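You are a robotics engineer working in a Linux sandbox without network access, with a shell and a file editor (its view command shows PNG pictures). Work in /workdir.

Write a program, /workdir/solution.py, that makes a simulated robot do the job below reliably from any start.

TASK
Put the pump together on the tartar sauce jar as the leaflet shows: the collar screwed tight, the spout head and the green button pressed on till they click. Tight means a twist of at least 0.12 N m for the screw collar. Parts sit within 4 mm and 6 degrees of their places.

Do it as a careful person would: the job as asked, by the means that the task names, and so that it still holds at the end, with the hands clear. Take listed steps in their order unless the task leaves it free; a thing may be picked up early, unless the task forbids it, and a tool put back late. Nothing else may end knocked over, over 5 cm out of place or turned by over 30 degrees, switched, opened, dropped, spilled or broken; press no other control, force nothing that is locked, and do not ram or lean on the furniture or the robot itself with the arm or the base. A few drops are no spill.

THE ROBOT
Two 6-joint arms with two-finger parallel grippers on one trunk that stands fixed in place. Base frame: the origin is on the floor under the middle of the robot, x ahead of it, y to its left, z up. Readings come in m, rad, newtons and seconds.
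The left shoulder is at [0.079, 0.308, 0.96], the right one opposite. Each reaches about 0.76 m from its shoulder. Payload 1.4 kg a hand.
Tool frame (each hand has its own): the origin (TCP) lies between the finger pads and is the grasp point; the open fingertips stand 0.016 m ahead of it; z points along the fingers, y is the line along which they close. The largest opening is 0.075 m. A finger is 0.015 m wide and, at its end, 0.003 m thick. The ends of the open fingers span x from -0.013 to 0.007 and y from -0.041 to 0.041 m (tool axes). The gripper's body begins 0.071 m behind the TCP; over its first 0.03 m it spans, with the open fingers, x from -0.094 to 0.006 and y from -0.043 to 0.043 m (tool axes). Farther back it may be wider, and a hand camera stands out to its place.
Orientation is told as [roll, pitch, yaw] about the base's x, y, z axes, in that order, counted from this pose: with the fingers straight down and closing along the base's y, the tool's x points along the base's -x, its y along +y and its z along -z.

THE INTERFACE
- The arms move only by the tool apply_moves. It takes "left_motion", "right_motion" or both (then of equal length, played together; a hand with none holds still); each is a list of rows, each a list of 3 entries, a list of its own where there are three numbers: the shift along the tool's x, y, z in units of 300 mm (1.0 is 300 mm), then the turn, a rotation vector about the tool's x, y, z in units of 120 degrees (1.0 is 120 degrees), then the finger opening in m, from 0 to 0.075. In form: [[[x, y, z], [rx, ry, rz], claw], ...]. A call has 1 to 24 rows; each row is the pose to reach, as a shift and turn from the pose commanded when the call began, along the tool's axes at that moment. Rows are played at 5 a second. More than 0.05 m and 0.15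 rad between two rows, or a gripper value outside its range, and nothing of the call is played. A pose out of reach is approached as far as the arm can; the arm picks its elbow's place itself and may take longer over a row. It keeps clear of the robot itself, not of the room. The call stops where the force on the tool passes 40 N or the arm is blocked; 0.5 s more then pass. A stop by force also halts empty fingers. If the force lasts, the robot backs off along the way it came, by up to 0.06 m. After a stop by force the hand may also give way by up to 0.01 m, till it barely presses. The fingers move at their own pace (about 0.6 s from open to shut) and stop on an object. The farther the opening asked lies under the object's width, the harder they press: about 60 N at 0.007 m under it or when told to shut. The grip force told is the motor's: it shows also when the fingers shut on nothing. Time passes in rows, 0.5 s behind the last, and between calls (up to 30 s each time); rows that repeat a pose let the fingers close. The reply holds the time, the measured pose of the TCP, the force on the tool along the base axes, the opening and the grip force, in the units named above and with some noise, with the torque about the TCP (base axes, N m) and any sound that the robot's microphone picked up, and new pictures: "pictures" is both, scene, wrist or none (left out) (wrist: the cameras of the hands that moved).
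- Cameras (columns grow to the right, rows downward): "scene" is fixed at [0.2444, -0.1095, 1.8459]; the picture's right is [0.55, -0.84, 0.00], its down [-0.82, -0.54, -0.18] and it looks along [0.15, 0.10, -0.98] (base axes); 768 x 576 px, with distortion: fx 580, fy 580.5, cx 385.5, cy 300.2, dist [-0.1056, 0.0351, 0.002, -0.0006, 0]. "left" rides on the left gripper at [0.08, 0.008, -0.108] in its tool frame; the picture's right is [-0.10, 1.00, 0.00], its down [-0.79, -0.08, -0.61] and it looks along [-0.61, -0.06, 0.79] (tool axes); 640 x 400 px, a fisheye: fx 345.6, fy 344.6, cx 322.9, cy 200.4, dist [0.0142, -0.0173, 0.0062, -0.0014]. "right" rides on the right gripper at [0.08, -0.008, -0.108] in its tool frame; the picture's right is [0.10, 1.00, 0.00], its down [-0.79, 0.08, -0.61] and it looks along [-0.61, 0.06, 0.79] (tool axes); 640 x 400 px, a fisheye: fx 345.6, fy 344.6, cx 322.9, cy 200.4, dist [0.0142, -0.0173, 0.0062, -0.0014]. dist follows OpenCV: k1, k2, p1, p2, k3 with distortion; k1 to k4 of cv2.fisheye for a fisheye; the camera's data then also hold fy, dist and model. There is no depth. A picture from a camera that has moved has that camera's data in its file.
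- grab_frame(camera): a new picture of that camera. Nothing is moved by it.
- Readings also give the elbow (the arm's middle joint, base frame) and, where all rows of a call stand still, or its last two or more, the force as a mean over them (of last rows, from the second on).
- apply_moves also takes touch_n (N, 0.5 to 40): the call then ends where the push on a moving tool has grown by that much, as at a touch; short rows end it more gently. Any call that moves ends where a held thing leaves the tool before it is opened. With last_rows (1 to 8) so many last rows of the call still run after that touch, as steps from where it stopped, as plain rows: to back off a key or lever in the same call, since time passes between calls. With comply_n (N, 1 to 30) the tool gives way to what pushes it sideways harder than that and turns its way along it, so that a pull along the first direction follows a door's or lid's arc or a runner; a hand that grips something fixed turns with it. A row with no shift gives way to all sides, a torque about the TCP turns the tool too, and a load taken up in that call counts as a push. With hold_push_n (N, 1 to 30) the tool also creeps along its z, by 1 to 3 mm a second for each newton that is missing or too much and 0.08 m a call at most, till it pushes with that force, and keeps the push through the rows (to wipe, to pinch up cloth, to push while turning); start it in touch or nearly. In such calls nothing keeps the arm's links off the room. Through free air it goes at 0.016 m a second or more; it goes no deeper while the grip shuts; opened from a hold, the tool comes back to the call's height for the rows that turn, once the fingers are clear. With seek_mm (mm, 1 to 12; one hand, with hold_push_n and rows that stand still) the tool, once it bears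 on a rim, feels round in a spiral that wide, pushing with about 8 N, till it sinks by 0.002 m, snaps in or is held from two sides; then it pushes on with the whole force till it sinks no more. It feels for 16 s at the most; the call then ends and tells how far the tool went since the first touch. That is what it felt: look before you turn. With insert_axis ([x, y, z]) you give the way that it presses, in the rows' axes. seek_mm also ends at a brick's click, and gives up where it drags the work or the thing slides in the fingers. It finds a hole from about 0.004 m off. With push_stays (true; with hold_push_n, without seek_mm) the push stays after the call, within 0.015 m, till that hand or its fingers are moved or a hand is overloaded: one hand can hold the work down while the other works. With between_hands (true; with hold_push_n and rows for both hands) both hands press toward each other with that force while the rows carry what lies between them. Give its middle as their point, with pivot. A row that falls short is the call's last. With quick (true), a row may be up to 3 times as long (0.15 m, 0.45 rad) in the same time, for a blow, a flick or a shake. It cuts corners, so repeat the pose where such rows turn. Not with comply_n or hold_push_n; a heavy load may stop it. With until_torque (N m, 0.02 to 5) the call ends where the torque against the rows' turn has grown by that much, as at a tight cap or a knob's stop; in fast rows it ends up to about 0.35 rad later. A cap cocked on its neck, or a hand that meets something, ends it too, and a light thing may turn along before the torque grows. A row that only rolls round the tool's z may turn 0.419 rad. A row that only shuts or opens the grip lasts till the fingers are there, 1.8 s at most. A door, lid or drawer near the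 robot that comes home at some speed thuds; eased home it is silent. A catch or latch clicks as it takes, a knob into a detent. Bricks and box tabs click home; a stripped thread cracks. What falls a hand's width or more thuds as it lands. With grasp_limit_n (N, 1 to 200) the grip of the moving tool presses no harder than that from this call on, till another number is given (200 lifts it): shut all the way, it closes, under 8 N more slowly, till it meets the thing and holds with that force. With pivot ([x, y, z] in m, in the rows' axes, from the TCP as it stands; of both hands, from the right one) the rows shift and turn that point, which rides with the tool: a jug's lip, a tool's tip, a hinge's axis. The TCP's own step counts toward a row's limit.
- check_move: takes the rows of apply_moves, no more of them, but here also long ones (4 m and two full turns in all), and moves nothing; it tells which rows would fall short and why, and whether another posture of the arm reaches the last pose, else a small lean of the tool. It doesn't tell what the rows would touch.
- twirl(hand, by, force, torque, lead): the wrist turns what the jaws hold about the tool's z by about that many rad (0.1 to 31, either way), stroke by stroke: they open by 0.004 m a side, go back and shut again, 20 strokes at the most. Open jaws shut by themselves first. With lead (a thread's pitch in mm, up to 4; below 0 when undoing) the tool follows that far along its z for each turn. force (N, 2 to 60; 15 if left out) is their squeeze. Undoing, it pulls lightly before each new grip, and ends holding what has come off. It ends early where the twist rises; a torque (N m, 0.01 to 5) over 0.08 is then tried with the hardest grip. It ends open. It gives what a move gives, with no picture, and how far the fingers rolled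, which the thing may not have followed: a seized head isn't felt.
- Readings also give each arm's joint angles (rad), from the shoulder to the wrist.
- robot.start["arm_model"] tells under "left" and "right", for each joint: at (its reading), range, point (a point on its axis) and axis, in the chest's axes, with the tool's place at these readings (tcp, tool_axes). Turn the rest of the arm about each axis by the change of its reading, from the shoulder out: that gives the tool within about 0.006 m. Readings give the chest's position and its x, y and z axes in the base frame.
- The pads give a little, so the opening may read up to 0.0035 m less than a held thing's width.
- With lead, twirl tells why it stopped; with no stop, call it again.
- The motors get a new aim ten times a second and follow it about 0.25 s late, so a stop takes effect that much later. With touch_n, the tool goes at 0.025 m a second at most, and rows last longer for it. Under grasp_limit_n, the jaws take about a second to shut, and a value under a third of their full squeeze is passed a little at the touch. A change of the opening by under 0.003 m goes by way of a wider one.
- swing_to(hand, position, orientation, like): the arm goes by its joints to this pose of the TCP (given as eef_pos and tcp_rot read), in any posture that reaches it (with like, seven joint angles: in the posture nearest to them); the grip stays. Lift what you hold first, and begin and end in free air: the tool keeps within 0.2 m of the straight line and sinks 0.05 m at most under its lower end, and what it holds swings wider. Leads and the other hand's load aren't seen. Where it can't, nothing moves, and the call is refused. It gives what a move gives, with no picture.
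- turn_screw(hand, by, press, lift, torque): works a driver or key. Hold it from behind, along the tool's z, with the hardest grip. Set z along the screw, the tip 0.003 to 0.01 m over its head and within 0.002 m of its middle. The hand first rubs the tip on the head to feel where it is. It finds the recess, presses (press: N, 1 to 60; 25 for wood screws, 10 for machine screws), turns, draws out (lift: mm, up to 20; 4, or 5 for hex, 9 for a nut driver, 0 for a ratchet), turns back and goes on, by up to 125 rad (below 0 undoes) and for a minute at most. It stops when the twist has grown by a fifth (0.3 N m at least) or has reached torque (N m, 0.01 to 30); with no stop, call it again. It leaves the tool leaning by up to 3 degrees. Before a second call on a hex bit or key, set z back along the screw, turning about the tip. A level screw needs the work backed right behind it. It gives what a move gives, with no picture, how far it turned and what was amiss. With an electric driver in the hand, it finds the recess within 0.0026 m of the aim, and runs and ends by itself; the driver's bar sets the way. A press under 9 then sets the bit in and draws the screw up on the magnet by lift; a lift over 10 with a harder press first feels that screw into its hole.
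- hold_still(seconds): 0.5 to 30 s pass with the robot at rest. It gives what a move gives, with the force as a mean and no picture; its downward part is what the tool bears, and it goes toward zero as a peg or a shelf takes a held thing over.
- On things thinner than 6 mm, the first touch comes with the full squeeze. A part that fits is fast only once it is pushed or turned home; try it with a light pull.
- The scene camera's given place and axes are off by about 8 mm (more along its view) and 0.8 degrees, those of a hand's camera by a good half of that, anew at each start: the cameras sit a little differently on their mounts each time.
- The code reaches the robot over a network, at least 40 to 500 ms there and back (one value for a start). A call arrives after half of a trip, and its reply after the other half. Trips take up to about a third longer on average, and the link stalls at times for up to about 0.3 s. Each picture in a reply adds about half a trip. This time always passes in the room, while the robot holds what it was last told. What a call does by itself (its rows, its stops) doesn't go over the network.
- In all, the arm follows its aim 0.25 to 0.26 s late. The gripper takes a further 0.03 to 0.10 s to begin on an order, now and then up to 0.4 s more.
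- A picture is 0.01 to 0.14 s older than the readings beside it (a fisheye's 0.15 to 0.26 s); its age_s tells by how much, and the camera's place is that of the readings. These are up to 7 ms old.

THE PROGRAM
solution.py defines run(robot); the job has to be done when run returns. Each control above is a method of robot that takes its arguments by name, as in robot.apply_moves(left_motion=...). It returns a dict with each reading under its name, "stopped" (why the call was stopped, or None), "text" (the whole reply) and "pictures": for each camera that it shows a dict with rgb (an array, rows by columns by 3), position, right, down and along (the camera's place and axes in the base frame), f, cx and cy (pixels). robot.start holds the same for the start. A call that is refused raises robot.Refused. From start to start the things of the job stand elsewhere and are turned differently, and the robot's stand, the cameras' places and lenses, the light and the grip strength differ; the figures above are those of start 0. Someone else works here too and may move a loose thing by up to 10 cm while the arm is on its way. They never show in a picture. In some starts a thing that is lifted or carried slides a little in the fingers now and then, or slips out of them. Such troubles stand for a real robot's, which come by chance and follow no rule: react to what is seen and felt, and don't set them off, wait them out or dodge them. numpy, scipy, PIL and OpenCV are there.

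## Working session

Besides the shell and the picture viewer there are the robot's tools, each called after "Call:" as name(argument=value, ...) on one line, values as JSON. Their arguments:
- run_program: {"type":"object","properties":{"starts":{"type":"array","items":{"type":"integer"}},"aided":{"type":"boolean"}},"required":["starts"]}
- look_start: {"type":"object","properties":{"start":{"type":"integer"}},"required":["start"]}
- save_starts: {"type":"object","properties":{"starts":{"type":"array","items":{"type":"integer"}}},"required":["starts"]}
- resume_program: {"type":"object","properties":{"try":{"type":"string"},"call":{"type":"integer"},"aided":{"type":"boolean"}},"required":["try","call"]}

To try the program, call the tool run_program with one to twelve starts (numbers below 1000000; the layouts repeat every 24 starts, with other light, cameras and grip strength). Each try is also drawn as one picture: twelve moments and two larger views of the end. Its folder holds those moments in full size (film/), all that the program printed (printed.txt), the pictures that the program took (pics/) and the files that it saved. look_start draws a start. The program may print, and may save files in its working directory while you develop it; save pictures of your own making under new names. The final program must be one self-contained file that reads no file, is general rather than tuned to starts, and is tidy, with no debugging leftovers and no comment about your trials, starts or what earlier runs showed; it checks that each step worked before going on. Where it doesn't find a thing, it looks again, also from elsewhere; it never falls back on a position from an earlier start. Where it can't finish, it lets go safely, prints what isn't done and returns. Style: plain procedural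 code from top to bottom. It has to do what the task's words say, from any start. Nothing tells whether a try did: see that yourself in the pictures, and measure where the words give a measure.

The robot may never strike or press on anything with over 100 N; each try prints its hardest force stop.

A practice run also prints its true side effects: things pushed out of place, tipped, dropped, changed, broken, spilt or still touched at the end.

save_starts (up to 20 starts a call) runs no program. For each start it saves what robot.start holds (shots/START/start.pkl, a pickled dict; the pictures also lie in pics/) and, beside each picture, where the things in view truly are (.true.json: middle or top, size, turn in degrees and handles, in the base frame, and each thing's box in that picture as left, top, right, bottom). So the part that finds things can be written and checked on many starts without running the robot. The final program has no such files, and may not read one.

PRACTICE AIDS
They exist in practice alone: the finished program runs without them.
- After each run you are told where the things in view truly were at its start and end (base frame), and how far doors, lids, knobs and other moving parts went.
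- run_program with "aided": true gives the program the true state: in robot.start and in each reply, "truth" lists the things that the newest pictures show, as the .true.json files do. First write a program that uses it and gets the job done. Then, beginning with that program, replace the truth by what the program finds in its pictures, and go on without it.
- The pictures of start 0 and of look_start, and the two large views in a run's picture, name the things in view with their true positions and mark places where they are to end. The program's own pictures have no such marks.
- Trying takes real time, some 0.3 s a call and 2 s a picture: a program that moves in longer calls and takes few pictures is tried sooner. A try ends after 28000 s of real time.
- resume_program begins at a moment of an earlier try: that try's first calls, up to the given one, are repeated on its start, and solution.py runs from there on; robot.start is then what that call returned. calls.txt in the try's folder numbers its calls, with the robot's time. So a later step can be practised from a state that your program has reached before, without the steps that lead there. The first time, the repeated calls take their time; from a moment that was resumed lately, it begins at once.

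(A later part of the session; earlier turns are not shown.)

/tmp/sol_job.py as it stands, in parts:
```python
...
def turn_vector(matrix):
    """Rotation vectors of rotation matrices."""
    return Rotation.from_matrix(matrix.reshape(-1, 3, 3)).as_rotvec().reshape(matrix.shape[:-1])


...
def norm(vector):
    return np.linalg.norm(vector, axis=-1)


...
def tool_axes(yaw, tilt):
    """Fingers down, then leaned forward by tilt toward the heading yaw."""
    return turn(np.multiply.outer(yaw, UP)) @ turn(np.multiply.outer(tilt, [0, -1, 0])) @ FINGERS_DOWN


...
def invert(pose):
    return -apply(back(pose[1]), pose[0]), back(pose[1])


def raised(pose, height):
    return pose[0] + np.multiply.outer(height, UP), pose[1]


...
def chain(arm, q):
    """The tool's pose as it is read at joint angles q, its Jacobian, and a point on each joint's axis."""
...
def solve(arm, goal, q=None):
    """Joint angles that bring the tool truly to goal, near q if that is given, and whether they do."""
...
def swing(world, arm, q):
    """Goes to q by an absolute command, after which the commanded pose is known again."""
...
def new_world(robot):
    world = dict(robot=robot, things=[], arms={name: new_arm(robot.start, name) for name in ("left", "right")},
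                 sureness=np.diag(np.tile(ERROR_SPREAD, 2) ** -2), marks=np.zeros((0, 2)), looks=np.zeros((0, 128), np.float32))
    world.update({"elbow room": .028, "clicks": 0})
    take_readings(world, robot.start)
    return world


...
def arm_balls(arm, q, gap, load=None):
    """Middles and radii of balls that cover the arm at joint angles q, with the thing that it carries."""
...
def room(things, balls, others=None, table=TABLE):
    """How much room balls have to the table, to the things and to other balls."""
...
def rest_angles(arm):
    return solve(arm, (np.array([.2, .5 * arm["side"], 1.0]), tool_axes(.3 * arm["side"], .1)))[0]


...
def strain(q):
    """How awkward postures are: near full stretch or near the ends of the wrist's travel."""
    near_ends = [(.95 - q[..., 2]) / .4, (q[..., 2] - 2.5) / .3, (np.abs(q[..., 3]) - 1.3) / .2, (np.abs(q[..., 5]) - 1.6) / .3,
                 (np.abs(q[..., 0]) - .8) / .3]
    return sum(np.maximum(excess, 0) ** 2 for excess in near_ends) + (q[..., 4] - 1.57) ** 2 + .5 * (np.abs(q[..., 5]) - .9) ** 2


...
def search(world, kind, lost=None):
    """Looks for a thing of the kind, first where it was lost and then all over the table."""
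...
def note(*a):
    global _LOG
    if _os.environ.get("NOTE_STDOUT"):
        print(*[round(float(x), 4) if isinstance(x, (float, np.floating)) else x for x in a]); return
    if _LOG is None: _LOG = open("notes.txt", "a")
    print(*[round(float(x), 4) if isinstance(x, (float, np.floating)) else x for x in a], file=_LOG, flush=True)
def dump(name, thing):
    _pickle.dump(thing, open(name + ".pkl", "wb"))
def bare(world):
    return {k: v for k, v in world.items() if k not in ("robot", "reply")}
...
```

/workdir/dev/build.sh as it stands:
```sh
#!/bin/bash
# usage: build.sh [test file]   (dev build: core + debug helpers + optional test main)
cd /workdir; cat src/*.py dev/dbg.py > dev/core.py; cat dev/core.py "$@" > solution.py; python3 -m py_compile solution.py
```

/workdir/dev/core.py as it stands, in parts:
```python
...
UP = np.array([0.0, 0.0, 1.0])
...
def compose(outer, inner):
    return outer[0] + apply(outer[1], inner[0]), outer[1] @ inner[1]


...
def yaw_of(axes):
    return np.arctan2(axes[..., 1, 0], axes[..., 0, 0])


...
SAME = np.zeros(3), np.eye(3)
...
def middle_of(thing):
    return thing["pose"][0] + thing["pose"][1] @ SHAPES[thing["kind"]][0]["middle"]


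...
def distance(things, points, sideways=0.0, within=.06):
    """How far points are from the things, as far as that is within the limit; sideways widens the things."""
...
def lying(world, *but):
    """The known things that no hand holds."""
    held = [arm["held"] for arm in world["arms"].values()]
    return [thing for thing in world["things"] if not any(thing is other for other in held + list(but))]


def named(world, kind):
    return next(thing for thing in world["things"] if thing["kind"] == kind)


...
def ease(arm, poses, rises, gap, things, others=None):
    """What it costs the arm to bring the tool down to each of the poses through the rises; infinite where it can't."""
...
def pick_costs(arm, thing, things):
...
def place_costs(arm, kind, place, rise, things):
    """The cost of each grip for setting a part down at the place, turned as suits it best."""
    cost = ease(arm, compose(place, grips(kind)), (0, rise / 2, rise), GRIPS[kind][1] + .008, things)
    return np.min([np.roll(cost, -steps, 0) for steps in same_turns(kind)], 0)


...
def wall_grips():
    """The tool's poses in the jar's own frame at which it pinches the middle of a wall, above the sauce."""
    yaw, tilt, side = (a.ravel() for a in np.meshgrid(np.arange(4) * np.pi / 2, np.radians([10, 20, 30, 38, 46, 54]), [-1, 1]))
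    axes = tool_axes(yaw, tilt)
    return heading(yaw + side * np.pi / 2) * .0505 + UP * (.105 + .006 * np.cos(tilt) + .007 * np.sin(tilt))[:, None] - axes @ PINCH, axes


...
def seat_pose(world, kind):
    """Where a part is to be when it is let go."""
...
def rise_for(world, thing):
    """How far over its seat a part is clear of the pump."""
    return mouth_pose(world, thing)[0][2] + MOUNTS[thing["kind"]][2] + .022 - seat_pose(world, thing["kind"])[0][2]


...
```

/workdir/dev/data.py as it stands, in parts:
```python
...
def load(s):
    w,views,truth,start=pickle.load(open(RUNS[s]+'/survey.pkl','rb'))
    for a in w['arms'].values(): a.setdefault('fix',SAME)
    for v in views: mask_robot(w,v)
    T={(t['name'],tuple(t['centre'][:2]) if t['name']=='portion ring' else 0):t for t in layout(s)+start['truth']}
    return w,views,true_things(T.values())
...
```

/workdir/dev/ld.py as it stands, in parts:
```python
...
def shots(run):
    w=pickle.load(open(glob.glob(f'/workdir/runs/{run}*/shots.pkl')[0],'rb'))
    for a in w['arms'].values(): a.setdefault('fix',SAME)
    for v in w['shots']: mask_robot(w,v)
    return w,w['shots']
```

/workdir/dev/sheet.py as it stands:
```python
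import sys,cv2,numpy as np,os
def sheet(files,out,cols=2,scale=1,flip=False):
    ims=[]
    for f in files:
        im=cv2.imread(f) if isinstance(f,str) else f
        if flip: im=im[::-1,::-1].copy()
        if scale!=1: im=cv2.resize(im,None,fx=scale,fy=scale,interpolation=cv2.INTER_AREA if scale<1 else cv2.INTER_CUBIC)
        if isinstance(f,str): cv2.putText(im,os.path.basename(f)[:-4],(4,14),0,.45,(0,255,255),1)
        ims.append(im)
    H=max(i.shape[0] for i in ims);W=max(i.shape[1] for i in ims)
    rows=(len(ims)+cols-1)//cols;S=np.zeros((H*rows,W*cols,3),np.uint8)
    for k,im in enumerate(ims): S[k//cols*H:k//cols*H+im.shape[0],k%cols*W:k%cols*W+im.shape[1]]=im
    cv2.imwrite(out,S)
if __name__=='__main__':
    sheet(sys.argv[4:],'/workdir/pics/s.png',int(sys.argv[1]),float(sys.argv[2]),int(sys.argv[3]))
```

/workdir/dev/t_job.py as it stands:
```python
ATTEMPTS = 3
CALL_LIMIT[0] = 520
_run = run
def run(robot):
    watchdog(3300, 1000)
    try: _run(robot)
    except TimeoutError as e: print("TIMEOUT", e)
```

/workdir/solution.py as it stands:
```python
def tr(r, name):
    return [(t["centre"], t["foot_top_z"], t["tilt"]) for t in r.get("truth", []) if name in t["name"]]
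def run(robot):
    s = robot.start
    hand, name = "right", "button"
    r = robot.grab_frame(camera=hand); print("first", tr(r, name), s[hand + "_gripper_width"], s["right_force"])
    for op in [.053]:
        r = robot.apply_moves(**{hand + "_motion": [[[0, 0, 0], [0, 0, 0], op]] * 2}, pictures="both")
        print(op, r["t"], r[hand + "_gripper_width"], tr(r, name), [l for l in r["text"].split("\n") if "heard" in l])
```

```bash
cd /workdir/dev; ./build.sh dev/t_job.py; cat > a1.py <<'E'
import sys,pickle,glob
from core import *
def cp(run,pat):
    f=sorted(glob.glob('/workdir/runs/%s*/cp*%s*.pkl'%(run,pat)))[0];w=pickle.load(open(f,'rb'));return w
if __name__=='__main__':
    w=cp('022_start48','setting_the_barrel')
    for t in w['things']: print(t['kind'],t['pose'][0]*1e3,np.degrees(yaw_of(t['pose'][1])))
    ball=named(w,'ball');things=lying(w,ball)
    for t in things: print(t['kind'],distance([t],middle_of(ball)[None],within=.1)*1e3)
    for a in w['arms'].values():
        print(a['name'],pick_costs(a,ball,things).min(), place_costs(a,'ball',seat_pose(w,'ball'),rise_for(w,ball),things).min())
    w=cp('022_start57','finding_all')
    for t in w['things']: print(t['kind'],t['pose'][0]*1e3,np.degrees(yaw_of(t['pose'][1])))
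    jar=named(w,'jar');g=wall_grips();things=[t for t in lying(w,jar) if t['kind']!='collar']
    for p in np.linspace(jar['pose'][0],[.41,-.03,.74],3):
        for a in w['arms'].values():
            print(p,a['name'],ease(a,compose((p,jar['pose'][1]),g),(0,.045),.03,things+[dict(jar,pose=(p-UP*.03,jar['pose'][1]))]).min(),ease(a,compose((p,jar['pose'][1]),g),(0,),.03,[]).min())
E
timeout 200 python3 a1.py
```

```text
leaflet [714.4  -6.  740. ] 1.4323944878270576
pump board [477.85 165.03 739.43] 0.6573809925656813
spout board [ 494.52 -314.35  740.63] 1.2643548542569283
jar [361.69 -91.83 741.39] -4.749742925012301
lid [361.7  -92.7  860.15] -4.725117709536519
ring [ 607.97 -125.37  740.04] 2.65983627022316
ring [ 466.02 -188.12  740.56] 23.10669835516431
button [ 661.07 -257.1   740.63] -2.2269696218073065
spout [ 373.13 -449.62  740.35] 148.35501774180284
spring [666.49 126.95 739.89] 41.111522030780804
barrel [362.04 -91.91 776.34] 55.305463694633374
plunger [ 572.77 -247.36  748.62] 53.467136761269025
collar [ 383.12 -214.81  748.26] 93.45430260670017
ball [ 548.16 -186.85  740.03] 0.0
leaflet [100.]
pump board [100.]
spout board [16.28]
jar [100.]
lid [100.]
ring [72.78]
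ring [69.15]
button [100.]
spout [100.]
spring [100.]
barrel [100.]
plunger [54.14]
collar [100.]
left inf inf
right 0.7002550979441761 inf
spout board [ 557.64 -230.52  739.53] 3.2070158674478337
pump board [558.2  230.76 739.8 ] -0.4358813540116563
jar [704.29  21.37 739.75] 9.957338322633461
lid [648.42 268.97 747.86] 32.370178008757954
ring [ 376.69 -214.17  740.33] 84.8736713539814
ring [433.85  61.43 739.88] 69.1785328754802
button [ 565.53 -131.62  747.99] 31.350631499428918
spout [ 595.26 -371.4   741.25] -25.15227149631074
spring [430.13 225.31 742.  ] -165.9491563879204
barrel [504.89 403.71 740.27] -64.97954575315879
plunger [ 632.44 -162.48  747.15] 24.877665364250138
collar [432.98 -35.93 740.17] 61.95875431031617
ball [427.46 203.6  747.87] 0.0
[0.7  0.02 0.74] left inf 1.159767851343081
[0.7  0.02 0.74] right inf inf
[ 0.56 -0.    0.74] left 0.23237209312428317 0.1512490457784312
[ 0.56 -0.    0.74] right 0.2120485747048464 0.17492954191398286
[ 0.41 -0.03  0.74] left 0.021400347326390925 0.021400344379272136
[ 0.41 -0.03  0.74] right 0.030864058291915228 0.030864056494278907
```

```bash
cd /workdir/dev; cat > a2.py <<'E'
from a1 import *
w=cp('022_start57','finding_all')
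jar=named(w,'jar');g=wall_grips();things=[t for t in lying(w,jar) if t['kind']!='collar']
print([ (t['kind'],t['pose'][0]) for t in things if t['kind']=='leaflet'])
a=w['arms']['left'];p=jar['pose'][0]
P=compose(jar['pose'],g)
for rise in (0,.045):
    q,r=solve(a,raised(P,rise))
    for k in np.flatnonzero(r):
        print(rise,k,P[0][k],q[k],strain(q[k]),[(t['kind'],round(float(room([t],arm_balls(a,q[k],.03)))*1e3,1)) for t in things+[dict(jar,pose=(p-UP*.03,jar['pose'][1]))] if room([t],arm_balls(a,q[k],.03))<.01])
E
timeout 200 python3 a2.py; grep -n -E "SETBACK|FETCH|grip |CLEAR|DRAG|jar goal|CHECKPOINT|HEARD|STOPPED|SHORT|gripped" ../runs/022_start59/notes.txt | cut -c1-200 | tail -32
```

```text
[]
0 41 [0.69 0.07 0.86] [0.45 1.23 0.6  0.46 2.07 0.39] 1.159767851343081 []
383:CHECKPOINT setting_the_collar_in call 252 t 601.3 cpu 127.3116
384:grip collar [1.77 2.28] [ 0. 16.]
406:STOPPED stopped in row 7 (left hand): the torque grew by the amount asked; the commanded pose is now the measured one
420:CHECKPOINT screwing_the_collar_tight call 319 t 794.6 cpu 132.7752
422:grip ring [ inf 2.02] [330.  30.]
423:FETCH ring 2.0241 right shift inf
431:gripped ring 0.024 [-2.48 -3.01  0.55 -3.3  12.99  6.43] F [-4.5 -1.8  3.6]
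432:CHECKPOINT ring_taken call 330 t 822.8 cpu 134.5474
480:CHECKPOINT setting_the_ring_in call 356 t 872.6 cpu 144.6463
481:grip ring [1.78 1.78] [315.  23.]
482:FETCH ring 1.7824 left shift inf
490:gripped ring 0.0246 [ 0.2  -1.12  0.76 -6.71  3.93  3.07] F [-0.1  0.4  7.2]
491:CHECKPOINT ring_taken call 365 t 898.5 cpu 146.6224
519:CHECKPOINT setting_the_ring_in call 381 t 933.5 cpu 153.2736
524:grip spout [inf inf] [  0. -60.]
525:grip spout [ inf 1.83] [15.  0.]
526:FETCH spout inf left shift 7.7174
535:gripped spout 0.029 [-0.64  0.08 -1.3  20.13  3.9  -5.7 ] F [-2.8 -1.2  2.4]
536:STOPPED stopped in row 8 (right hand): the held thing left the tool; the commanded pose is now the measured one
537:SETBACK the spout slipped out of the fingers
547:grip spout [inf inf] [  0. -60.]
548:grip spout [ inf 1.18] [0. 8.]
549:FETCH spout inf left shift 7.6559
557:gripped spout 0.0286 [ 0.12 -0.52  1.32 -2.37 -9.37 -5.25] F [0.2 0.6 2.8]
564:grip spout [ inf 6.74] [ 30. -45.]
565:grip spout [inf 0.9] [0. 8.]
566:FETCH spout 6.7411 right shift 6.7856
574:gripped spout 0.0286 [-0.85  0.42  0.62 10.55  0.7   4.26] F [ 1.  -0.5  2.1]
575:CHECKPOINT spout_taken call 425 t 1057.4 cpu 172.5864
577:SETBACK the other hand's camera has no view of the work
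579:STOPPED stopped in row 11 (right hand): the held thing left the tool; the commanded pose is now the measured one
580:SETBACK the spout slipped out of the fingers
```

```bash
cd /workdir; sed -n '519,$p' runs/022_start59/notes.txt | grep -v nudge | sed 's/  */ /g; s/\[ /[/g' | cut -c1-260; cat runs/022_start59/printed.txt | tail; sed -n '383,445p' runs/022_start59/texts.txt | grep -v "\[2\] $" | cut -c1-220 | grep -E "stopped|heard"
```

```text
CHECKPOINT setting_the_ring_in call 381 t 933.5 cpu 153.2736
travel right 0 spare 0.01 ends [35. 35.] rows 18
watch left -2.0 0.8 0.22 -1.1745
travel left 11 spare 0.002 ends [27.49 13.76] rows 35
 look left 78 ties 16 [0.12 0.18 -0.05 2.73 1. 0.94] t 951.6
grip spout [inf inf] [0. -60.]
grip spout [inf 1.83] [15. 0.]
FETCH spout inf left shift 7.7174
travel right 0 spare 0.01 ends [35. 35.] rows 14
 look right 79 ties 45 [0.56 -0.72 0.09 0.2 1.25 -1.41] t 959.6
sight spout right score 0.5428 99 moved [-0.4 -0.1 0.01 -0.06 -0.54 0.64] view [0.07 0.02 -0.42 -0.07 0.49 -0.01] []
 truth [('spout', [0.434, -0.328, 0.758], [0.736, 0.781], 3, -1.0)]
 settled 2 [-0.15 -0.27 1.03 -21.02 1.45 6.67]
reached spout [0.14 0.07 -0.03 21.02 -1.45 -6.67] F [0.5 -1.1 1.1]
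gripped spout 0.029 [-0.64 0.08 -1.3 20.13 3.9 -5.7 ] F [-2.8 -1.2 2.4]
STOPPED stopped in row 8 (right hand): the held thing left the tool; the commanded pose is now the measured one
SETBACK the spout slipped out of the fingers
travel left 0 spare 0.01 ends [35. 35.] rows 23
watch right -1.0 0.9 0.26 -1.8464
travel right 0 spare 0.01 ends [35. 35.] rows 13
 look right 80 ties 73 [-0.6 -0.84 -0.15 2.25 -1.07 -3.02] t 990.8
watch right 0.8 0.9 0.26 -1.8867
travel right 0 spare 0.01 ends [35. 35.] rows 18
 look right 81 ties 58 [1.32 -0.39 -0.3 -1.28 -3.09 2.21] t 997.6
travel right 0 spare 0.01 ends [35. 35.] rows 12
find spout [(np.float32(0.39), np.float64(0.37), 1)] [466.56 -323.84 740.74]
grip spout [inf inf] [0. -60.]
grip spout [inf 1.18] [0. 8.]
FETCH spout inf left shift 7.6559
travel right 0 spare 0.01 ends [35. 35.] rows 13
 look right 82 ties 43 [-0.38 -0.84 0.15 -0.34 -0.4 -3.26] t 1015.0
sight spout right score 0.4968 92 moved [-0.31 0.23 0.01 -1.29 -0.08 -6.23] view [0.05 -0.04 -0.43 0.53 0.43 0.02] []
 truth [('spout', [0.429, -0.32, 0.758], [0.736, 0.781], 3, -7.0)]
 settled 1 [-0.31 0.31 -0.55 2.35 9.39 3.07]
reached spout [0.22 -0.28 1.52 -2.35 -9.39 -3.07] F [1.2 -0.3 1. ]
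gripped spout 0.0286 [0.12 -0.52 1.32 -2.37 -9.37 -5.25] F [0.2 0.6 2.8]
travel right 0 spare 0.01 ends [35. 35.] rows 10
 look right 83 ties 31 [0.83 1.15 0.53 2.91 -1.63 0.04] t 1030.5
sight spout right score 0.3805 99 moved [0.51 0.58 1.01 -33.3 12.84 3.02] view [0.11 -0.1 0.17 0.01 -0.18 -0.36] [('spout board', 0.42, 70), ('button', 0.48, 40)]
 truth [('spout', [0.443, -0.482, 0.796], [0.774, 0.818], 2, 45.0)]
 settled 0 [-0.6 -1.2 -0.71 5.31 7.15 -2.22]
set down spout [3.56 0.95 2.14 -7.25 -18.79 6.03] [0.1 0.9 3.3]
grip spout [inf 6.74] [30. -45.]
grip spout [inf 0.9] [0. 8.]
FETCH spout 6.7411 right shift 6.7856
travel right 1 spare 0.0068 ends [26.85 34.53] rows 15
 look right 84 ties 27 [0.65 -0.33 -0.67 0.9 -2.11 0.18] t 1046.5
sight spout right score 0.4617 124 moved [0.59 0.63 0.01 0.69 -1.04 -0.34] view [-0.09 -0.1 -0.24 -0.49 0.64 -0. ] []
 truth [('spout', [0.45, -0.483, 0.758], [0.736, 0.781], 3, 45.0)]
 settled 1 [0.83 -0.14 0.03 -7.5 1.94 -2.73]
reached spout [-0.86 0.08 1.02 7.5 -1.94 2.73] F [-1.8 -0.5 3.6]
gripped spout 0.0286 [-0.85 0.42 0.62 10.55 0.7 4.26] F [1. -0.5 2.1]
CHECKPOINT spout_taken call 425 t 1057.4 cpu 172.5864
travel right 4 spare 0.002 ends [35. 22.97] rows 24
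SETBACK the other hand's camera has no view of the work
travel right 1 spare 0.0064 ends [35. 35.] rows 51
STOPPED stopped in row 11 (right hand): the held thing left the tool; the commanded pose is now the measured one
SETBACK the spout slipped out of the fingers
travel right 0 spare 0.0086 ends [-14.3 35. ] rows 13
Setback: the left arm had to keep clear of the robot.
Setback: the jar isn't where it was.
Setback: the spout slipped out of the fingers.
Setback: the other hand's camera has no view of the work.
Setback: the spout slipped out of the fingers.
Not done: setting the spout in, setting the button in.
393 apply_moves 972.4 {} [8] right joints allow a turn about the tool's z of: [2.269, -1.745] | stopped in row 8 (right hand): the held thing left the tool; the commanded pose is now the measured one
432 apply_moves 1078.7 {} [24] right joints allow a turn about the tool's z of: [1.745, -2.443] | stopped in row 11 (right hand): the held thing left the tool; the commanded pose is now the measured one
```

```bash
cd /workdir; grep -h -o -E "(left|right) hand out of reach.*" runs/*/texts.txt | cut -c1-260 | sort | uniq -c | sort -rn | head -20; grep -n -E "SETBACK|FETCH|grip |SHORT|travel" runs/022_start49/notes.txt | cut -c1-160 | tail -22; cat dev/lg.py
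```

```text
      1 left hand out of reach, approached as far as the arm can: row 3 (row 3: the arm would meet the robot's body; short by 0.016 m and 0.0 rad) | left joints allow a turn about the tool's z of: [2.967, -1.222]
      1 left hand out of reach, approached as far as the arm can: row 3 (row 3: the arm would meet the robot's body; short by 0.005 m and 0.017 rad) | left joints allow a turn about the tool's z of: [2.269, 0.0]
      1 left hand out of reach, approached as far as the arm can: row 2 (row 2: the arm would meet the other arm; short by 0.008 m and 0.017 rad) | left joints allow a turn about the tool's z of: [0.0, -1.222]
      1 left hand out of reach, approached as far as the arm can: row 2 (row 2: the arm would meet the other arm; short by 0.006 m and 0.017 rad) | left joints allow a turn about the tool's z of: [0.0, -0.698]
      1 left hand out of reach, approached as far as the arm can: row 2 (row 2: the arm would meet the other arm; short by 0.003 m and 0.0 rad) | left joints allow a turn about the tool's z of: [0.0, -0.698]
      1 left hand out of reach, approached as far as the arm can: row 14 (row 14: the arm would meet the robot's body; short by 0.003 m and 0.035 rad) | left joints allow a turn about the tool's z of: [1.745, -1.396]
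      1 left hand out of reach, approached as far as the arm can: row 1 (row 1: the arm would meet the robot's body; short by 0.04 m and 0.122 rad) | left joints allow a turn about the tool's z of: [2.269, 0.0]
327:grip collar [2.03 1.72] [75. 16.]
328:travel left 0 spare 0.01 ends [35. 35.] rows 19
329:travel right 0 spare 0.0022 ends [22.39 29.19] rows 13
358:travel left 0 spare 0.01 ends [35. 35.] rows 19
365:travel right 7 spare 0.0 ends [25.49 35.  ] rows 24
366:grip ring [2.44 2.47] [75. 36.]
367:FETCH ring 2.4427 left shift inf
368:travel left 7 spare 0.002 ends [35.   17.77] rows 18
369:SHORT left hand out of reach, approached as far as the arm can: row 14 (row 14: the arm would meet the robot's body; short by 0.003 m
370:SETBACK the left arm had to keep clear of the robot
371:grip ring [2.43 2.47] [75. 36.]
372:FETCH ring 2.4293 left shift inf
373:travel left 0 spare 0.002 ends [35.  18.3] rows 4
374:SHORT left hand out of reach, approached as far as the arm can: row 3 (row 3: the arm would meet the robot's body; short by 0.016 m
375:SETBACK the left arm had to keep clear of the robot
376:grip ring [2.43 2.47] [75. 36.]
377:FETCH ring 2.4293 left shift inf
378:travel left 0 spare 0.002 ends [35.   17.95] rows 3
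387:SHORT left hand out of reach, approached as far as the arm can: row 3 (row 3: the arm would meet the robot's body; short by 0.005 m
388:SETBACK the left arm had to keep clear of the robot
389:travel left 5 spare 0.0019 ends [11.22 35.  ] rows 23
390:SHORT left hand out of reach, approached as far as the arm can: row 1 (row 1: the arm would meet the robot's body; short by 0.04 m
import sys
from data import *
np.set_printoptions(precision=0,suppress=True,linewidth=200)
w=pickle.load(open(glob.glob(f'/workdir/runs/{sys.argv[1]}*/shots.pkl')[0],'rb'))
name,t0,t1=sys.argv[2],float(sys.argv[3]),float(sys.argv[4]);a=w['arms'][name];a['fix']=SAME
for n,t,q,aim,F,T,gap in w['log']:
    if n==name and t0<=t<=t1:
        p,R=true_pose(a,q)
        print(t,'p',p*1e3,'tilt',round(np.degrees(np.arccos(-R[2,2]))),'q',q*1e3,'lag',(aim-q)*1e3,'F',F,'gap',round(gap*1e3,1))
```

```bash
cd /workdir/dev; cat > a3.py <<'E'
from data import *
np.set_printoptions(precision=3,suppress=True,linewidth=200)
w=pickle.load(open('/workdir/runs/022_start49/shots.pkl','rb'));a=w['arms']['left'];a['fix']=SAME
L=[l for l in w['log'] if l[0]=='left'][-22:]
for n,t,q,aim,F,T,gap in L:
    (p,R),_,J=chain(a,aim)
    print(t,'q',aim,'p',p,'J3',J[3],'J4',J[4],'J5',J[5],'cam',p+R@a['camera'][0])
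# envelope over all runs: the least x of wrist joints by y
rows=[]
for f in glob.glob('/workdir/runs/022*/shots.pkl'):
    w=pickle.load(open(f,'rb'))
    for n,t,q,aim,F,T,gap in w['log']:
        a=w['arms'][n];(p,R),_,J=chain(a,aim);s=np.array([1,a['side'],1])
        rows.append(np.r_[J[2]*s,J[3]*s,J[4]*s,J[5]*s,p*s,(p+R@a['camera'][0])*s])
rows=np.array(rows).reshape(-1,6,3)
for k,nm in enumerate(['J2','J3','J4','J5','tcp','cam']):
    print(nm,[(round(y,2),rows[m,k][rows[m,k,0].argmin()].round(2).tolist()) for y in np.arange(-.1,.3,.05) for m in [np.abs(rows[:,k,1]-y)<.025] if m.any()])
E
timeout 250 python3 a3.py
```

```text
651.4 q [-0.901 -0.046  1.756  1.333  1.539 -0.522] p [0.199 0.502 1.005] J3 [0.221 0.503 1.249] J4 [0.249 0.539 1.179] J5 [0.228 0.511 1.14 ] cam [0.12  0.471 1.105]
656.4 q [ 0.354  0.181  1.784  0.69   0.897 -0.838] p [0.404 0.089 0.969] J3 [0.357 0.19  1.181] J4 [0.422 0.166 1.134] J5 [0.394 0.153 1.091] cam [0.382 0.217 0.99 ]
657.2 q [ 0.354  0.181  1.784  0.69   0.897 -0.838] p [0.404 0.089 0.969] J3 [0.357 0.19  1.181] J4 [0.422 0.166 1.134] J5 [0.394 0.153 1.091] cam [0.382 0.217 0.99 ]
664.2 q [ 0.354  0.181  1.784  0.69   0.897 -0.838] p [0.404 0.089 0.969] J3 [0.357 0.19  1.181] J4 [0.422 0.166 1.134] J5 [0.394 0.153 1.091] cam [0.382 0.217 0.99 ]
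665.0 q [ 0.354  0.181  1.784  0.69   0.897 -0.838] p [0.404 0.089 0.969] J3 [0.357 0.19  1.181] J4 [0.422 0.166 1.134] J5 [0.394 0.153 1.091] cam [0.382 0.217 0.99 ]
665.9 q [ 0.354  0.181  1.784  0.69   0.897 -0.838] p [0.404 0.089 0.969] J3 [0.357 0.19  1.181] J4 [0.422 0.166 1.134] J5 [0.394 0.153 1.091] cam [0.382 0.217 0.99 ]
670.6 q [0.969 0.142 2.403 0.083 1.98  0.7  ] p [0.281 0.049 0.829] J3 [0.198 0.098 1.052] J4 [0.238 0.04  1.007] J5 [0.24  0.063 0.96 ] cam [0.16  0.075 0.87 ]
671.8 q [0.969 0.142 2.403 0.083 1.98  0.7  ] p [0.281 0.049 0.829] J3 [0.198 0.098 1.052] J4 [0.238 0.04  1.007] J5 [0.24  0.063 0.96 ] cam [0.16  0.075 0.87 ]
674.1 q [0.969 0.034 2.309 0.291 1.952 0.673] p [0.278 0.046 0.871] J3 [0.199 0.097 1.096] J4 [0.239 0.039 1.051] J5 [0.24  0.061 1.003] cam [0.159 0.077 0.915]
675.1 q [0.969 0.034 2.309 0.291 1.952 0.673] p [0.278 0.046 0.871] J3 [0.199 0.097 1.096] J4 [0.239 0.039 1.051] J5 [0.24  0.061 1.003] cam [0.159 0.077 0.915]
677.7 q [0.982 0.342 2.153 0.149 1.997 0.728] p [0.311 0.    0.825] J3 [0.229 0.047 1.049] J4 [ 0.268 -0.011  1.003] J5 [0.269 0.013 0.956] cam [0.189 0.024 0.867]
678.9 q [0.982 0.342 2.153 0.149 1.997 0.728] p [0.311 0.    0.825] J3 [0.229 0.047 1.049] J4 [ 0.268 -0.011  1.003] J5 [0.269 0.013 0.956] cam [0.189 0.024 0.867]
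681.3 q [0.992 0.226 2.083 0.328 1.974 0.704] p [ 0.304 -0.002  0.872] J3 [0.224 0.048 1.097] J4 [ 0.263 -0.011  1.051] J5 [0.264 0.013 1.004] cam [0.184 0.027 0.915]
682.3 q [0.992 0.226 2.083 0.328 1.974 0.704] p [ 0.304 -0.002  0.872] J3 [0.224 0.048 1.097] J4 [ 0.263 -0.011  1.051] J5 [0.264 0.013 1.004] cam [0.184 0.027 0.915]
684.8 q [0.977 0.476 2.072 0.097 2.008 0.742] p [ 0.327 -0.017  0.801] J3 [0.243 0.028 1.025] J4 [ 0.283 -0.03   0.979] J5 [ 0.284 -0.005  0.932] cam [0.204 0.004 0.842]
685.6 q [0.977 0.476 2.072 0.097 2.008 0.742] p [ 0.327 -0.017  0.801] J3 [0.243 0.028 1.025] J4 [ 0.283 -0.03   0.979] J5 [ 0.284 -0.005  0.932] cam [0.204 0.004 0.842]
687.9 q [ 0.975  0.575  2.12  -0.058  1.979  0.744] p [ 0.322 -0.018  0.762] J3 [0.241 0.032 0.986] J4 [ 0.281 -0.026  0.941] J5 [ 0.282 -0.002  0.893] cam [0.201 0.006 0.805]
688.9 q [ 0.973  0.596  2.12  -0.07   1.98   0.744] p [ 0.322 -0.016  0.755] J3 [0.242 0.032 0.98 ] J4 [ 0.282 -0.026  0.934] J5 [ 0.282 -0.002  0.886] cam [0.201 0.007 0.798]
689.9 q [ 0.974  0.606  2.12  -0.07   1.984  0.744] p [ 0.321 -0.014  0.751] J3 [0.242 0.032 0.977] J4 [ 0.281 -0.026  0.93 ] J5 [ 0.282 -0.001  0.883] cam [0.2   0.008 0.795]
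690.9 q [ 0.974  0.61   2.12  -0.042  1.984  0.744] p [ 0.317 -0.008  0.747] J3 [0.242 0.032 0.976] J4 [ 0.28  -0.024  0.927] J5 [0.28  0.001 0.88 ] cam [0.197 0.013 0.794]
691.9 q [ 0.975  0.613  2.12  -0.036  1.985  0.744] p [ 0.316 -0.007  0.746] J3 [0.242 0.032 0.975] J4 [ 0.28  -0.024  0.925] J5 [0.279 0.002 0.879] cam [0.196 0.014 0.793]
693.1 q [ 0.975  0.61   2.12  -0.036  1.985  0.744] p [ 0.316 -0.007  0.747] J3 [0.242 0.032 0.976] J4 [ 0.28  -0.024  0.926] J5 [0.28  0.002 0.88 ] cam [0.196 0.014 0.794]
J2 [(np.float64(0.05), [0.18, 0.07, 1.07]), (np.float64(0.1), [0.14, 0.1, 1.14]), (np.float64(0.15), [0.14, 0.13, 1.16]), (np.float64(0.2), [0.12, 0.21, 1.21]), (np.float64(0.25), [0.09, 0.25, 1.22])]
J3 [(np.float64(-0.1), [0.22, -0.11, 0.97]), (np.float64(-0.05), [0.29, -0.04, 1.1]), (np.float64(0.0), [0.27, -0.02, 1.21]), (np.float64(0.05), [0.2, 0.07, 1.21]), (np.float64(0.1), [0.15, 0.1, 1.16]), (np.float64(0.15), [0.15, 0.16, 1.17]), (np.float64(0.2), [0.12, 0.22, 1.15]), (np.float64(0.25), [0.14, 0.23, 1.11])]
J4 [(np.float64(-0.1), [0.33, -0.09, 1.04]), (np.float64(-0.05), [0.28, -0.03, 1.17]), (np.float64(0.0), [0.23, 0.01, 1.13]), (np.float64(0.05), [0.19, 0.03, 1.15]), (np.float64(0.1), [0.19, 0.09, 1.16]), (np.float64(0.15), [0.17, 0.16, 1.13]), (np.float64(0.2), [0.21, 0.19, 1.17]), (np.float64(0.25), [0.27, 0.26, 1.19])]
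J5 [(np.float64(-0.1), [0.23, -0.09, 0.86]), (np.float64(-0.05), [0.28, -0.06, 1.1]), (np.float64(0.0), [0.24, 0.02, 1.08]), (np.float64(0.05), [0.2, 0.04, 1.1]), (np.float64(0.1), [0.2, 0.1, 1.1]), (np.float64(0.15), [0.18, 0.17, 1.07]), (np.float64(0.2), [0.22, 0.19, 1.12]), (np.float64(0.25), [0.26, 0.25, 1.14])]
tcp [(np.float64(-0.1), [0.3, -0.08, 0.91]), (np.float64(-0.05), [0.28, -0.07, 0.97]), (np.float64(0.0), [0.27, -0.01, 0.74]), (np.float64(0.05), [0.23, 0.06, 0.99]), (np.float64(0.1), [0.29, 0.11, 0.97]), (np.float64(0.15), [0.23, 0.14, 0.99]), (np.float64(0.2), [0.3, 0.2, 0.75]), (np.float64(0.25), [0.31, 0.24, 0.98])]
cam [(np.float64(-0.1), [0.18, -0.08, 0.96]), (np.float64(-0.05), [0.21, -0.03, 1.02]), (np.float64(0.0), [0.19, 0.02, 0.87]), (np.float64(0.05), [0.16, 0.07, 0.97]), (np.float64(0.1), [0.16, 0.08, 0.98]), (np.float64(0.15), [0.15, 0.15, 0.99]), (np.float64(0.2), [0.12, 0.19, 1.01]), (np.float64(0.25), [0.23, 0.25, 1.08])]
```

```bash
cd /workdir/dev; grep -l check_move *.py; grep -n -B12 -A14 check_move $(grep -l check_move *.py | tail -1) | head -70; cat g2.py | head -30
```

```text
explore1.py
t_e5.py
19-        az, slope = worker["side"] * rng.uniform(-.2, 2.2), rng.uniform(.2, .7)
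20-        line = heading(az) * np.cos(slope) - UP * np.sin(slope); axes = tool_axes(az, 1.15 - slope)
21-        target = p - UP * rng.uniform(0, .08)
22-        B = [(target - line * far - axes @ watcher["camera"][0], axes) for far in (.36, .14)]
23-        qb = [solve(watcher, b) for b in B]
24-        if not (ok and qb[0][1] and qb[1][1]): continue
25-        home = {a["name"]: chain(a, a["aim"])[0] for a in (worker, watcher)}
26-        stack = lambda ps: (np.array([x[0] for x in ps]), np.array([x[1] for x in ps]))
27-        gap = float(rng.choice([.012, .03, .05]))
28-        wr = rows_to(worker, stack([home[worker["name"]], A, A]))
29-        for r in wr: r[2] = gap
30-        try:
31:            r = robot.check_move(**{worker["name"] + "_motion": wr, watcher["name"] + "_motion": rows_to(watcher, stack([B[0], B[0], B[1]]))})
32-        except robot.Refused as e:
33-            note("refused", e); continue
34-        out.append(dict(worker=worker["name"], A=A, B=B, qa=qa, qb=[q[0] for q in qb], gap=gap, text=r["text"]))
35-        if len(out) < 8: note(r)
36-    dump("probe", (bare(world), out))
import sys, pickle, re
sys.path.insert(0, "/workdir/dev")
from core import *
w, S = pickle.load(open("/workdir/dev/guard.pkl", "rb"))
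L, R = w["arms"]["left"], w["arms"]["right"]
def dist(A, qa, ga, B, qb, gb):
    a, b = arm_balls(A, qa, ga), arm_balls(B, qb, gb)
    d = norm(a[0][:, None] - b[0]) - a[1][:, None] - b[1]
    i, k = np.unravel_index(d.argmin(), d.shape)
    pa, pb = true_pose(A, qa), true_pose(B, qb)
    return d.min() * 1e3, (a[0][i] - pa[0]) @ pa[1] * 1e3, (b[0][k] - pb[0]) @ pb[1] * 1e3, room([], b, a, -9) * 1e3
ql = np.array([515, 728 + 25, 1176, 1211 - 8, 1827 - 7, 1262 - 12]) / 1e3; qr = np.array([.407, .723, 1.045, 1.19, .829, -1.318])
print(dist(L, ql, .042, R, qr, WIDE))
w2 = pickle.load(open("/workdir/runs/016_start5/cp19_lid_taken.pkl", "rb"))
print(dist(w2["arms"]["left"], ql - [0, .025, 0, 0, 0, 0], .042, w2["arms"]["right"], qr, WIDE))
for s in sorted(S, key=lambda s: -s["d"])[:25]: print(s["worker"], round(s["d"] * 1e3), s["gap"], s["la"] * 1e3, s["lb"] * 1e3, s["qb"], s["short"])
```

```bash
cd /workdir/dev; head -18 t_e5.py; cat > t_e7.py <<'E'
def run(robot):
    world = new_world(robot); rng = np.random.default_rng(0); out = []
    arm = world["arms"]["left"]
    for a in world["arms"].values(): swing(world, a, rest_angles(a))
    home = chain(arm, arm["aim"])[0]
    for n in range(3000):
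        if len(out) >= 260: break
        yaw, tilt = rng.uniform(-2.4, 1.6), rng.uniform(-.8, 1.2)
        axes = tool_axes(yaw, tilt); y, z = rng.uniform(-.16, .2), rng.uniform(.75, 1.02)
        P = np.array([[x, y, z] for x in (.48, .12)])
        qa, ok = solve(arm, (P[0], axes))
        if not ok: continue
        qs, oks = solve(arm, (np.linspace(P[0], P[1], 19), np.broadcast_to(axes, (19, 3, 3))), qa)
        last = np.argmin(np.r_[oks, False]) - 1
        if last < 6: continue
        poses = chain(arm, qs[:last + 1])[0]
        shift, R = compose(invert(home), poses)
        rows = [[s, t, .04] for s, t in zip((shift / .3).tolist(), (turn_vector(R) / np.radians(120)).tolist())]
        try: r = robot.check_move(left_motion=rows)
        except robot.Refused as e:
            note("refused", e); continue
        out.append((qs[:last + 1], r["text"]))
        if len(out) < 6: note(r["text"])
    dump("probe", (bare(world), out))
E
./build.sh dev/t_e7.py
```

```text
import re
def rows_to(arm, poses):
    shift, axes = compose(invert(chain(arm, arm["aim"])[0]), poses)
    return [[s, t, WIDE] for s, t in zip((shift / .3).tolist(), (turn_vector(axes) / np.radians(120)).tolist())]
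def run(robot):
    watchdog(1500, 400)
    world = dict(robot=robot, arms={n: new_arm(robot.start, n) for n in ("left", "right")}, things=[])
    take_readings(world, robot.start)
    for arm in world["arms"].values():
        arm["errors"] = arm["errors"] * 0
        swing(world, arm, solve(arm, (np.array([.33, .36 * arm["side"], 1.0]), tool_axes(0., .3)))[0])
    rng = np.random.default_rng(0); out = []; t0 = _time.time()
    for n in range(4000):
        if len(out) >= 700 or _time.time() - t0 > 420: break
        worker = world["arms"]["left" if rng.random() < .6 else "right"]; watcher = other_arm(world, worker)
        p = np.array([rng.uniform(.38, .47), worker["side"] * rng.uniform(-.08, .13), rng.uniform(.86, 1.02)])
        A = p, tool_axes(-worker["side"] * .5 + rng.uniform(-1.6, 1.6), rng.uniform(0, .7))
        qa, ok = solve(worker, A)
```

Call:
run_program(starts=[0])

```text
start 0: the program ran to its end; ended at 71 s after 262 calls; force stops 0; side effects: none; picture: runs/028_start0/film.png
truly, at the start (base frame, m): steel sauce jar middle [0.367, -0.1, 0.802], turned -96.0 degrees; square jar lid middle [0.529, 0.181, 0.765], turned 60.0 degrees; pump barrel middle [0.364, 0.005, 0.801], turned 110.0 degrees; valve ball middle [0.55, -0.198, 0.747], turned 39.0 degrees; pump spring middle [0.678, 0.112, 0.775], turned 150.0 degrees; pump plunger middle [0.575, -0.26, 0.8], turned -90.0 degrees; portion ring middle [0.469, -0.198, 0.745], turned -139.0 degrees; portion ring middle [0.613, -0.139, 0.745], turned 155.0 degrees; screw collar middle [0.385, -0.223, 0.763], turned -166.0 degrees; spout head middle [0.403, -0.48, 0.758], turned 146.0 degrees; push button middle [0.663, -0.272, 0.748], turned 142.0 degrees; grey pump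 board middle [0.489, 0.155, 0.755], turned -91.0 degrees; grey spout board middle [0.495, -0.325, 0.75], turned -90.0 degrees
truly, at the end (base frame, m): steel sauce jar middle [0.367, -0.1, 0.802], turned -96.0 degrees; square jar lid middle [0.529, 0.181, 0.765], turned 60.0 degrees; pump barrel middle [0.364, 0.005, 0.801], turned 110.0 degrees; valve ball middle [0.55, -0.198, 0.747], turned 39.0 degrees; pump spring middle [0.678, 0.112, 0.775], turned 150.0 degrees; pump plunger middle [0.575, -0.26, 0.8], turned -90.0 degrees; portion ring middle [0.469, -0.198, 0.745], turned -139.0 degrees; portion ring middle [0.613, -0.139, 0.745], turned 155.0 degrees; screw collar middle [0.385, -0.223, 0.763], turned -166.0 degrees; spout head middle [0.403, -0.48, 0.758], turned 146.0 degrees; push button middle [0.663, -0.272, 0.748], turned 142.0 degrees; grey spout board middle [0.495, -0.325, 0.75], turned -90.0 degrees
```

```bash
cd /workdir/dev; cut -c1-400 ../runs/028_start0/notes.txt | head -30
```

```text
every row is in reach
left hand would fall short: row 15, 16, 17, 18, 19 (row 15: the arm would meet the robot's body; short by 0.005 m and 0.0 rad; no clear posture reaches the last pose from here)
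every row is in reach
left hand would fall short: row 16, 17, 18, 19 (row 16: the arm would meet the robot's body; short by 0.005 m and 0.0 rad; no clear posture reaches the last pose from here)
left hand would fall short: row 15, 16, 17, 18, 19 (row 15: the arm would meet the robot's body; short by 0.01 m and 0.0 rad; no clear posture reaches the last pose from here)
```

```bash
cd /workdir/dev; cat > a4.py <<'E'
from data import *
import re
np.set_printoptions(precision=3,suppress=True,linewidth=200)
w,out=pickle.load(open('/workdir/runs/028_start0/probe.pkl','rb'));a=w['arms']['left']
a['errors']=a['errors']*0
B=[];OK=[]
for qs,t in out:
    m=re.search(r"\(row (\d+): the arm would meet the robot's body; short by ([\d.]+) m",t)
    if m and int(m[1])>1:
        k=int(m[1])-1;s=min(float(m[2])/.02,1);B.append(qs[k]*(1-s)+qs[k-1]*s);OK+=list(qs[:k])
    elif 'every row' in t: OK+=list(qs)
B,OK=np.array(B),np.array(OK);print(len(B),len(OK))
pickle.dump((B,OK),open('body.pkl','wb'))
for q in B[np.argsort(B[:,0])][::4]:
    P,r=arm_balls(a,q,.04);(p,R),_,J=chain(a,q)
    d=np.hypot(P[:,0],P[:,1]*.5)-r;k=d.argmin()
    print(q,'elbow',J[2],'J3',J[3],'near',P[k],r[k].round(3))
E
timeout 100 python3 a4.py
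```

```text
151 3765
[-0.052  0.14   2.732  0.359  0.895  1.425] elbow [0.117 0.303 1.221] J3 [0.24  0.309 1.001] near [0.08  0.301 0.96 ] 0.055
[ 0.238  0.26   2.615  0.35   0.876 -1.706] elbow [0.145 0.279 1.215] J3 [0.264 0.25  0.995] near [0.079 0.295 0.96 ] 0.055
[0.345 0.065 2.636 0.442 1.545 1.361] elbow [0.095 0.287 1.223] J3 [0.244 0.234 1.028] near [0.079 0.293 0.96 ] 0.055
[ 0.509 -0.277  2.512  0.87   1.635  1.132] elbow [0.014 0.325 1.214] J3 [0.215 0.213 1.11 ] near [0.046 0.308 1.087] 0.055
[0.546 0.391 2.562 0.125 1.167 1.72 ] elbow [0.163 0.237 1.204] J3 [0.253 0.183 0.975] near [0.077 0.29  0.96 ] 0.055
[ 0.603 -0.48   2.664  0.52   1.106 -0.775] elbow [-0.024  0.358  1.194] J3 [0.169 0.224 1.102] near [0.051 0.306 1.019] 0.055
[ 0.68   0.25   2.459  0.432  1.502 -1.645] elbow [0.126 0.246 1.216] J3 [0.248 0.147 1.018] near [0.075 0.287 0.96 ] 0.055
[ 0.712 -0.275  2.489  0.769  1.483 -0.52 ] elbow [0.021 0.334 1.214] J3 [0.196 0.182 1.115] near [0.061 0.299 1.024] 0.055
[0.752 0.433 2.351 0.248 1.137 1.815] elbow [0.155 0.211 1.2  ] J3 [0.259 0.113 0.991] near [0.074 0.286 0.96 ] 0.055
[0.777 0.506 2.181 0.426 1.677 1.357] elbow [0.165 0.196 1.191] J3 [0.281 0.083 0.997] near [0.074 0.286 0.96 ] 0.055
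[ 0.82   0.397  2.417  0.442  1.742 -0.956] elbow [0.143 0.211 1.203] J3 [0.236 0.112 0.991] near [0.073 0.285 0.96 ] 0.055
[ 0.852 -0.176  2.512  0.874  2.019  1.742] elbow [0.043 0.32  1.22 ] J3 [0.186 0.155 1.093] near [0.121 0.085 0.917] 0.026
[ 0.888 -0.726  2.789  0.426  1.889  0.397] elbow [-0.038  0.42   1.157] J3 [0.116 0.231 1.094] near [0.085 0.269 1.107] 0.055
[ 0.904  0.349  2.599 -0.443  1.248 -0.412] elbow [0.128 0.213 1.208] J3 [0.194 0.13  0.979] near [0.086 0.266 1.022] 0.055
[ 0.917 -0.78   2.55   0.584  1.801  0.228] elbow [-0.041  0.431  1.148] J3 [0.112 0.231 1.158] near [0.082 0.271 1.156] 0.055
[0.929 0.35  2.251 0.532 1.649 1.541] elbow [0.126 0.211 1.208] J3 [0.232 0.069 1.029] near [ 0.128 -0.005  0.894] 0.026
[ 0.943  0.416  2.211  0.606  1.66  -0.739] elbow [0.134 0.197 1.201] J3 [0.236 0.058 1.018] near [0.087 0.262 1.02 ] 0.055
[0.949 0.26  2.172 0.726 1.642 1.884] elbow [0.111 0.228 1.215] J3 [0.231 0.062 1.068] near [0.091 0.256 1.088] 0.055
[ 0.978  0.33   2.419 -0.059  1.516 -0.115] elbow [0.119 0.212 1.21 ] J3 [0.202 0.089 1.006] near [0.095 0.248 1.085] 0.055
[0.99  0.488 2.179 0.355 1.572 0.009] elbow [0.139 0.18  1.193] J3 [0.23  0.042 1.003] near [0.088 0.257 1.018] 0.055
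[ 1.004  0.06   2.731 -0.742  1.897  0.169] elbow [0.079 0.27  1.223] J3 [0.155 0.151 1.014] near [0.094 0.246 1.182] 0.055
[1.035 0.56  2.016 0.567 2.363 1.582] elbow [0.142 0.162 1.184] J3 [0.235 0.006 1.009] near [0.106 0.222 1.072] 0.055
[1.047 0.587 1.882 0.784 2.292 1.748] elbow [0.143 0.156 1.18 ] J3 [ 0.243 -0.017  1.026] near [0.106 0.219 1.07 ] 0.055
[ 1.064  0.492  2.025  0.533  1.524 -0.505] elbow [0.13  0.173 1.193] J3 [0.223 0.006 1.029] near [0.1   0.228 1.076] 0.055
[1.085 0.119 2.251 0.411 1.615 0.121] elbow [0.084 0.255 1.222] J3 [0.184 0.065 1.088] near [0.104 0.217 1.195] 0.055
[1.09  0.757 1.715 0.663 2.272 1.573] elbow [0.153 0.122 1.152] J3 [ 0.245 -0.055  0.997] near [0.111 0.202 1.056] 0.055
[ 1.099  0.149  2.466 -0.308  1.432 -0.127] elbow [0.087 0.247 1.221] J3 [0.166 0.091 1.039] near [0.103 0.216 1.185] 0.055
[1.104 0.442 2.287 0.19  2.685 1.332] elbow [0.12  0.181 1.199] J3 [0.189 0.044 0.998] near [0.107 0.206 1.139] 0.055
[ 1.112  0.296  2.012  0.568  1.433 -0.481] elbow [0.103 0.213 1.212] J3 [0.201 0.014 1.092] near [0.103 0.213 1.212] 0.055
[ 1.127  0.652  2.046 -0.242  2.099  0.562] elbow [0.137 0.137 1.17 ] J3 [ 0.206 -0.007  0.975] near [0.103 0.21  1.065] 0.055
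[ 1.159  0.22   2.119  1.02   1.782 -0.749] elbow [0.091 0.229 1.218] J3 [0.178 0.029 1.091] near [0.108 0.189 1.192] 0.055
[ 1.195 -0.015  2.357  0.544  1.92   0.934] elbow [0.066 0.285 1.224] J3 [0.146 0.083 1.096] near [0.056 0.086 0.924] 0.026
[ 1.216 -0.091  2.427  0.8    2.143  1.572] elbow [0.059 0.304 1.223] J3 [0.134 0.099 1.097] near [0.056 0.069 0.909] 0.026
[1.271 0.893 1.603 0.274 2.46  1.118] elbow [0.127 0.084 1.125] J3 [ 0.184 -0.102  0.966] near [0.111 0.133 1.084] 0.055
[1.317 0.125 2.215 0.731 2.12  1.449] elbow [0.073 0.249 1.222] J3 [0.128 0.038 1.095] near [0.044 0.019 0.909] 0.026
[ 1.404 -0.185  2.446  0.997  1.665 -0.655] elbow [0.055 0.328 1.219] J3 [0.093 0.104 1.11 ] near [0.098 0.074 1.032] 0.055
[1.662 0.24  1.937 1.055 2.663 1.68 ] elbow [0.052 0.217 1.216] J3 [ 0.031 -0.017  1.126] near [ 0.031 -0.017  1.126] 0.055
[ 1.709 -0.079  2.278  0.236  2.504  0.766] elbow [0.06  0.301 1.223] J3 [0.028 0.07  1.128] near [ 0.017 -0.008  1.097] 0.055
```

```bash
cd /workdir/dev; cat > a5.py <<'E'
from data import *
np.set_printoptions(precision=3,suppress=True,linewidth=200)
w,out=pickle.load(open('/workdir/runs/028_start0/probe.pkl','rb'));a=w['arms']['left']
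a['errors']=a['errors']*0
B,OK=pickle.load(open('body.pkl','rb'))
OK=OK[::3]
def balls(q):
    P,r=arm_balls(a,q,.04);k=np.r_[np.arange(0,len(r)-14),np.arange(len(r)-5,len(r))];return P[:,k],r[k]
PB,r=balls(B);PO,_=balls(OK)
def far(P,hx,hy,top,cx=0):
    d=np.stack([np.maximum(P[...,0]-hx,0),np.maximum(np.abs(P[...,1])-hy,0),np.maximum(P[...,2]-top,0)],-1)
    return (norm(d)-r).min(-1)
res=[]
for hx in (0,.04,.08):
  for hy in (0,.05,.1,.15,.2,.25,.3):
    for top in (.85,.9,.95,1.0,1.05,1.2):
        b,o=far(PB,hx,hy,top),far(PO,hx,hy,top)
        m=np.quantile(b,.97);res.append(((o<m).mean(),hx,hy,top,m,b.std(),b.max()))
for x in sorted(res)[:8]: print(np.array(x))
_,hx,hy,top,m,_,_=sorted(res)[0]
b=far(PB,hx,hy,top);print(np.sort(b)[::6])
for k in np.argsort(-b)[:8]: print(B[k],b[k])
E
timeout 280 python3 a5.py
```

```text
[0.171 0.08  0.25  0.85  0.098 0.026 0.111]
[0.171 0.08  0.3   0.85  0.098 0.026 0.111]
[0.172 0.08  0.2   0.85  0.099 0.026 0.111]
[0.19  0.08  0.15  0.85  0.103 0.026 0.119]
[0.203 0.04  0.25  0.85  0.138 0.035 0.139]
[0.203 0.04  0.3   0.85  0.138 0.035 0.139]
[0.204 0.04  0.2   0.85  0.138 0.035 0.14 ]
[0.206 0.04  0.15  0.85  0.139 0.035 0.149]
[-0.007  0.008  0.033  0.04   0.048  0.053  0.058  0.065  0.068  0.07   0.071  0.072  0.073  0.075  0.079  0.08   0.084  0.087  0.091  0.093  0.095  0.096  0.096  0.097  0.098  0.111]
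[ 1.719 -0.092  2.001  1.033  2.559  1.344] 0.1113114236731704
[ 0.917 -0.78   2.55   0.584  1.801  0.228] 0.10089196054581723
[ 0.238  0.26   2.615  0.35   0.876 -1.706] 0.0989670460753594
[0.325 0.477 2.478 0.374 0.857 1.284] 0.09863815338296557
[-0.052  0.14   2.732  0.359  0.895  1.425] 0.09838590630236764
[ 0.922  0.37   2.282  0.288  1.367 -0.799] 0.09836341170949632
[ 0.408  0.063  2.741  0.097  0.878 -1.211] 0.09828996309595435
[ 0.324 -0.21   2.666  0.587  1.064  1.761] 0.09813058008754398
```

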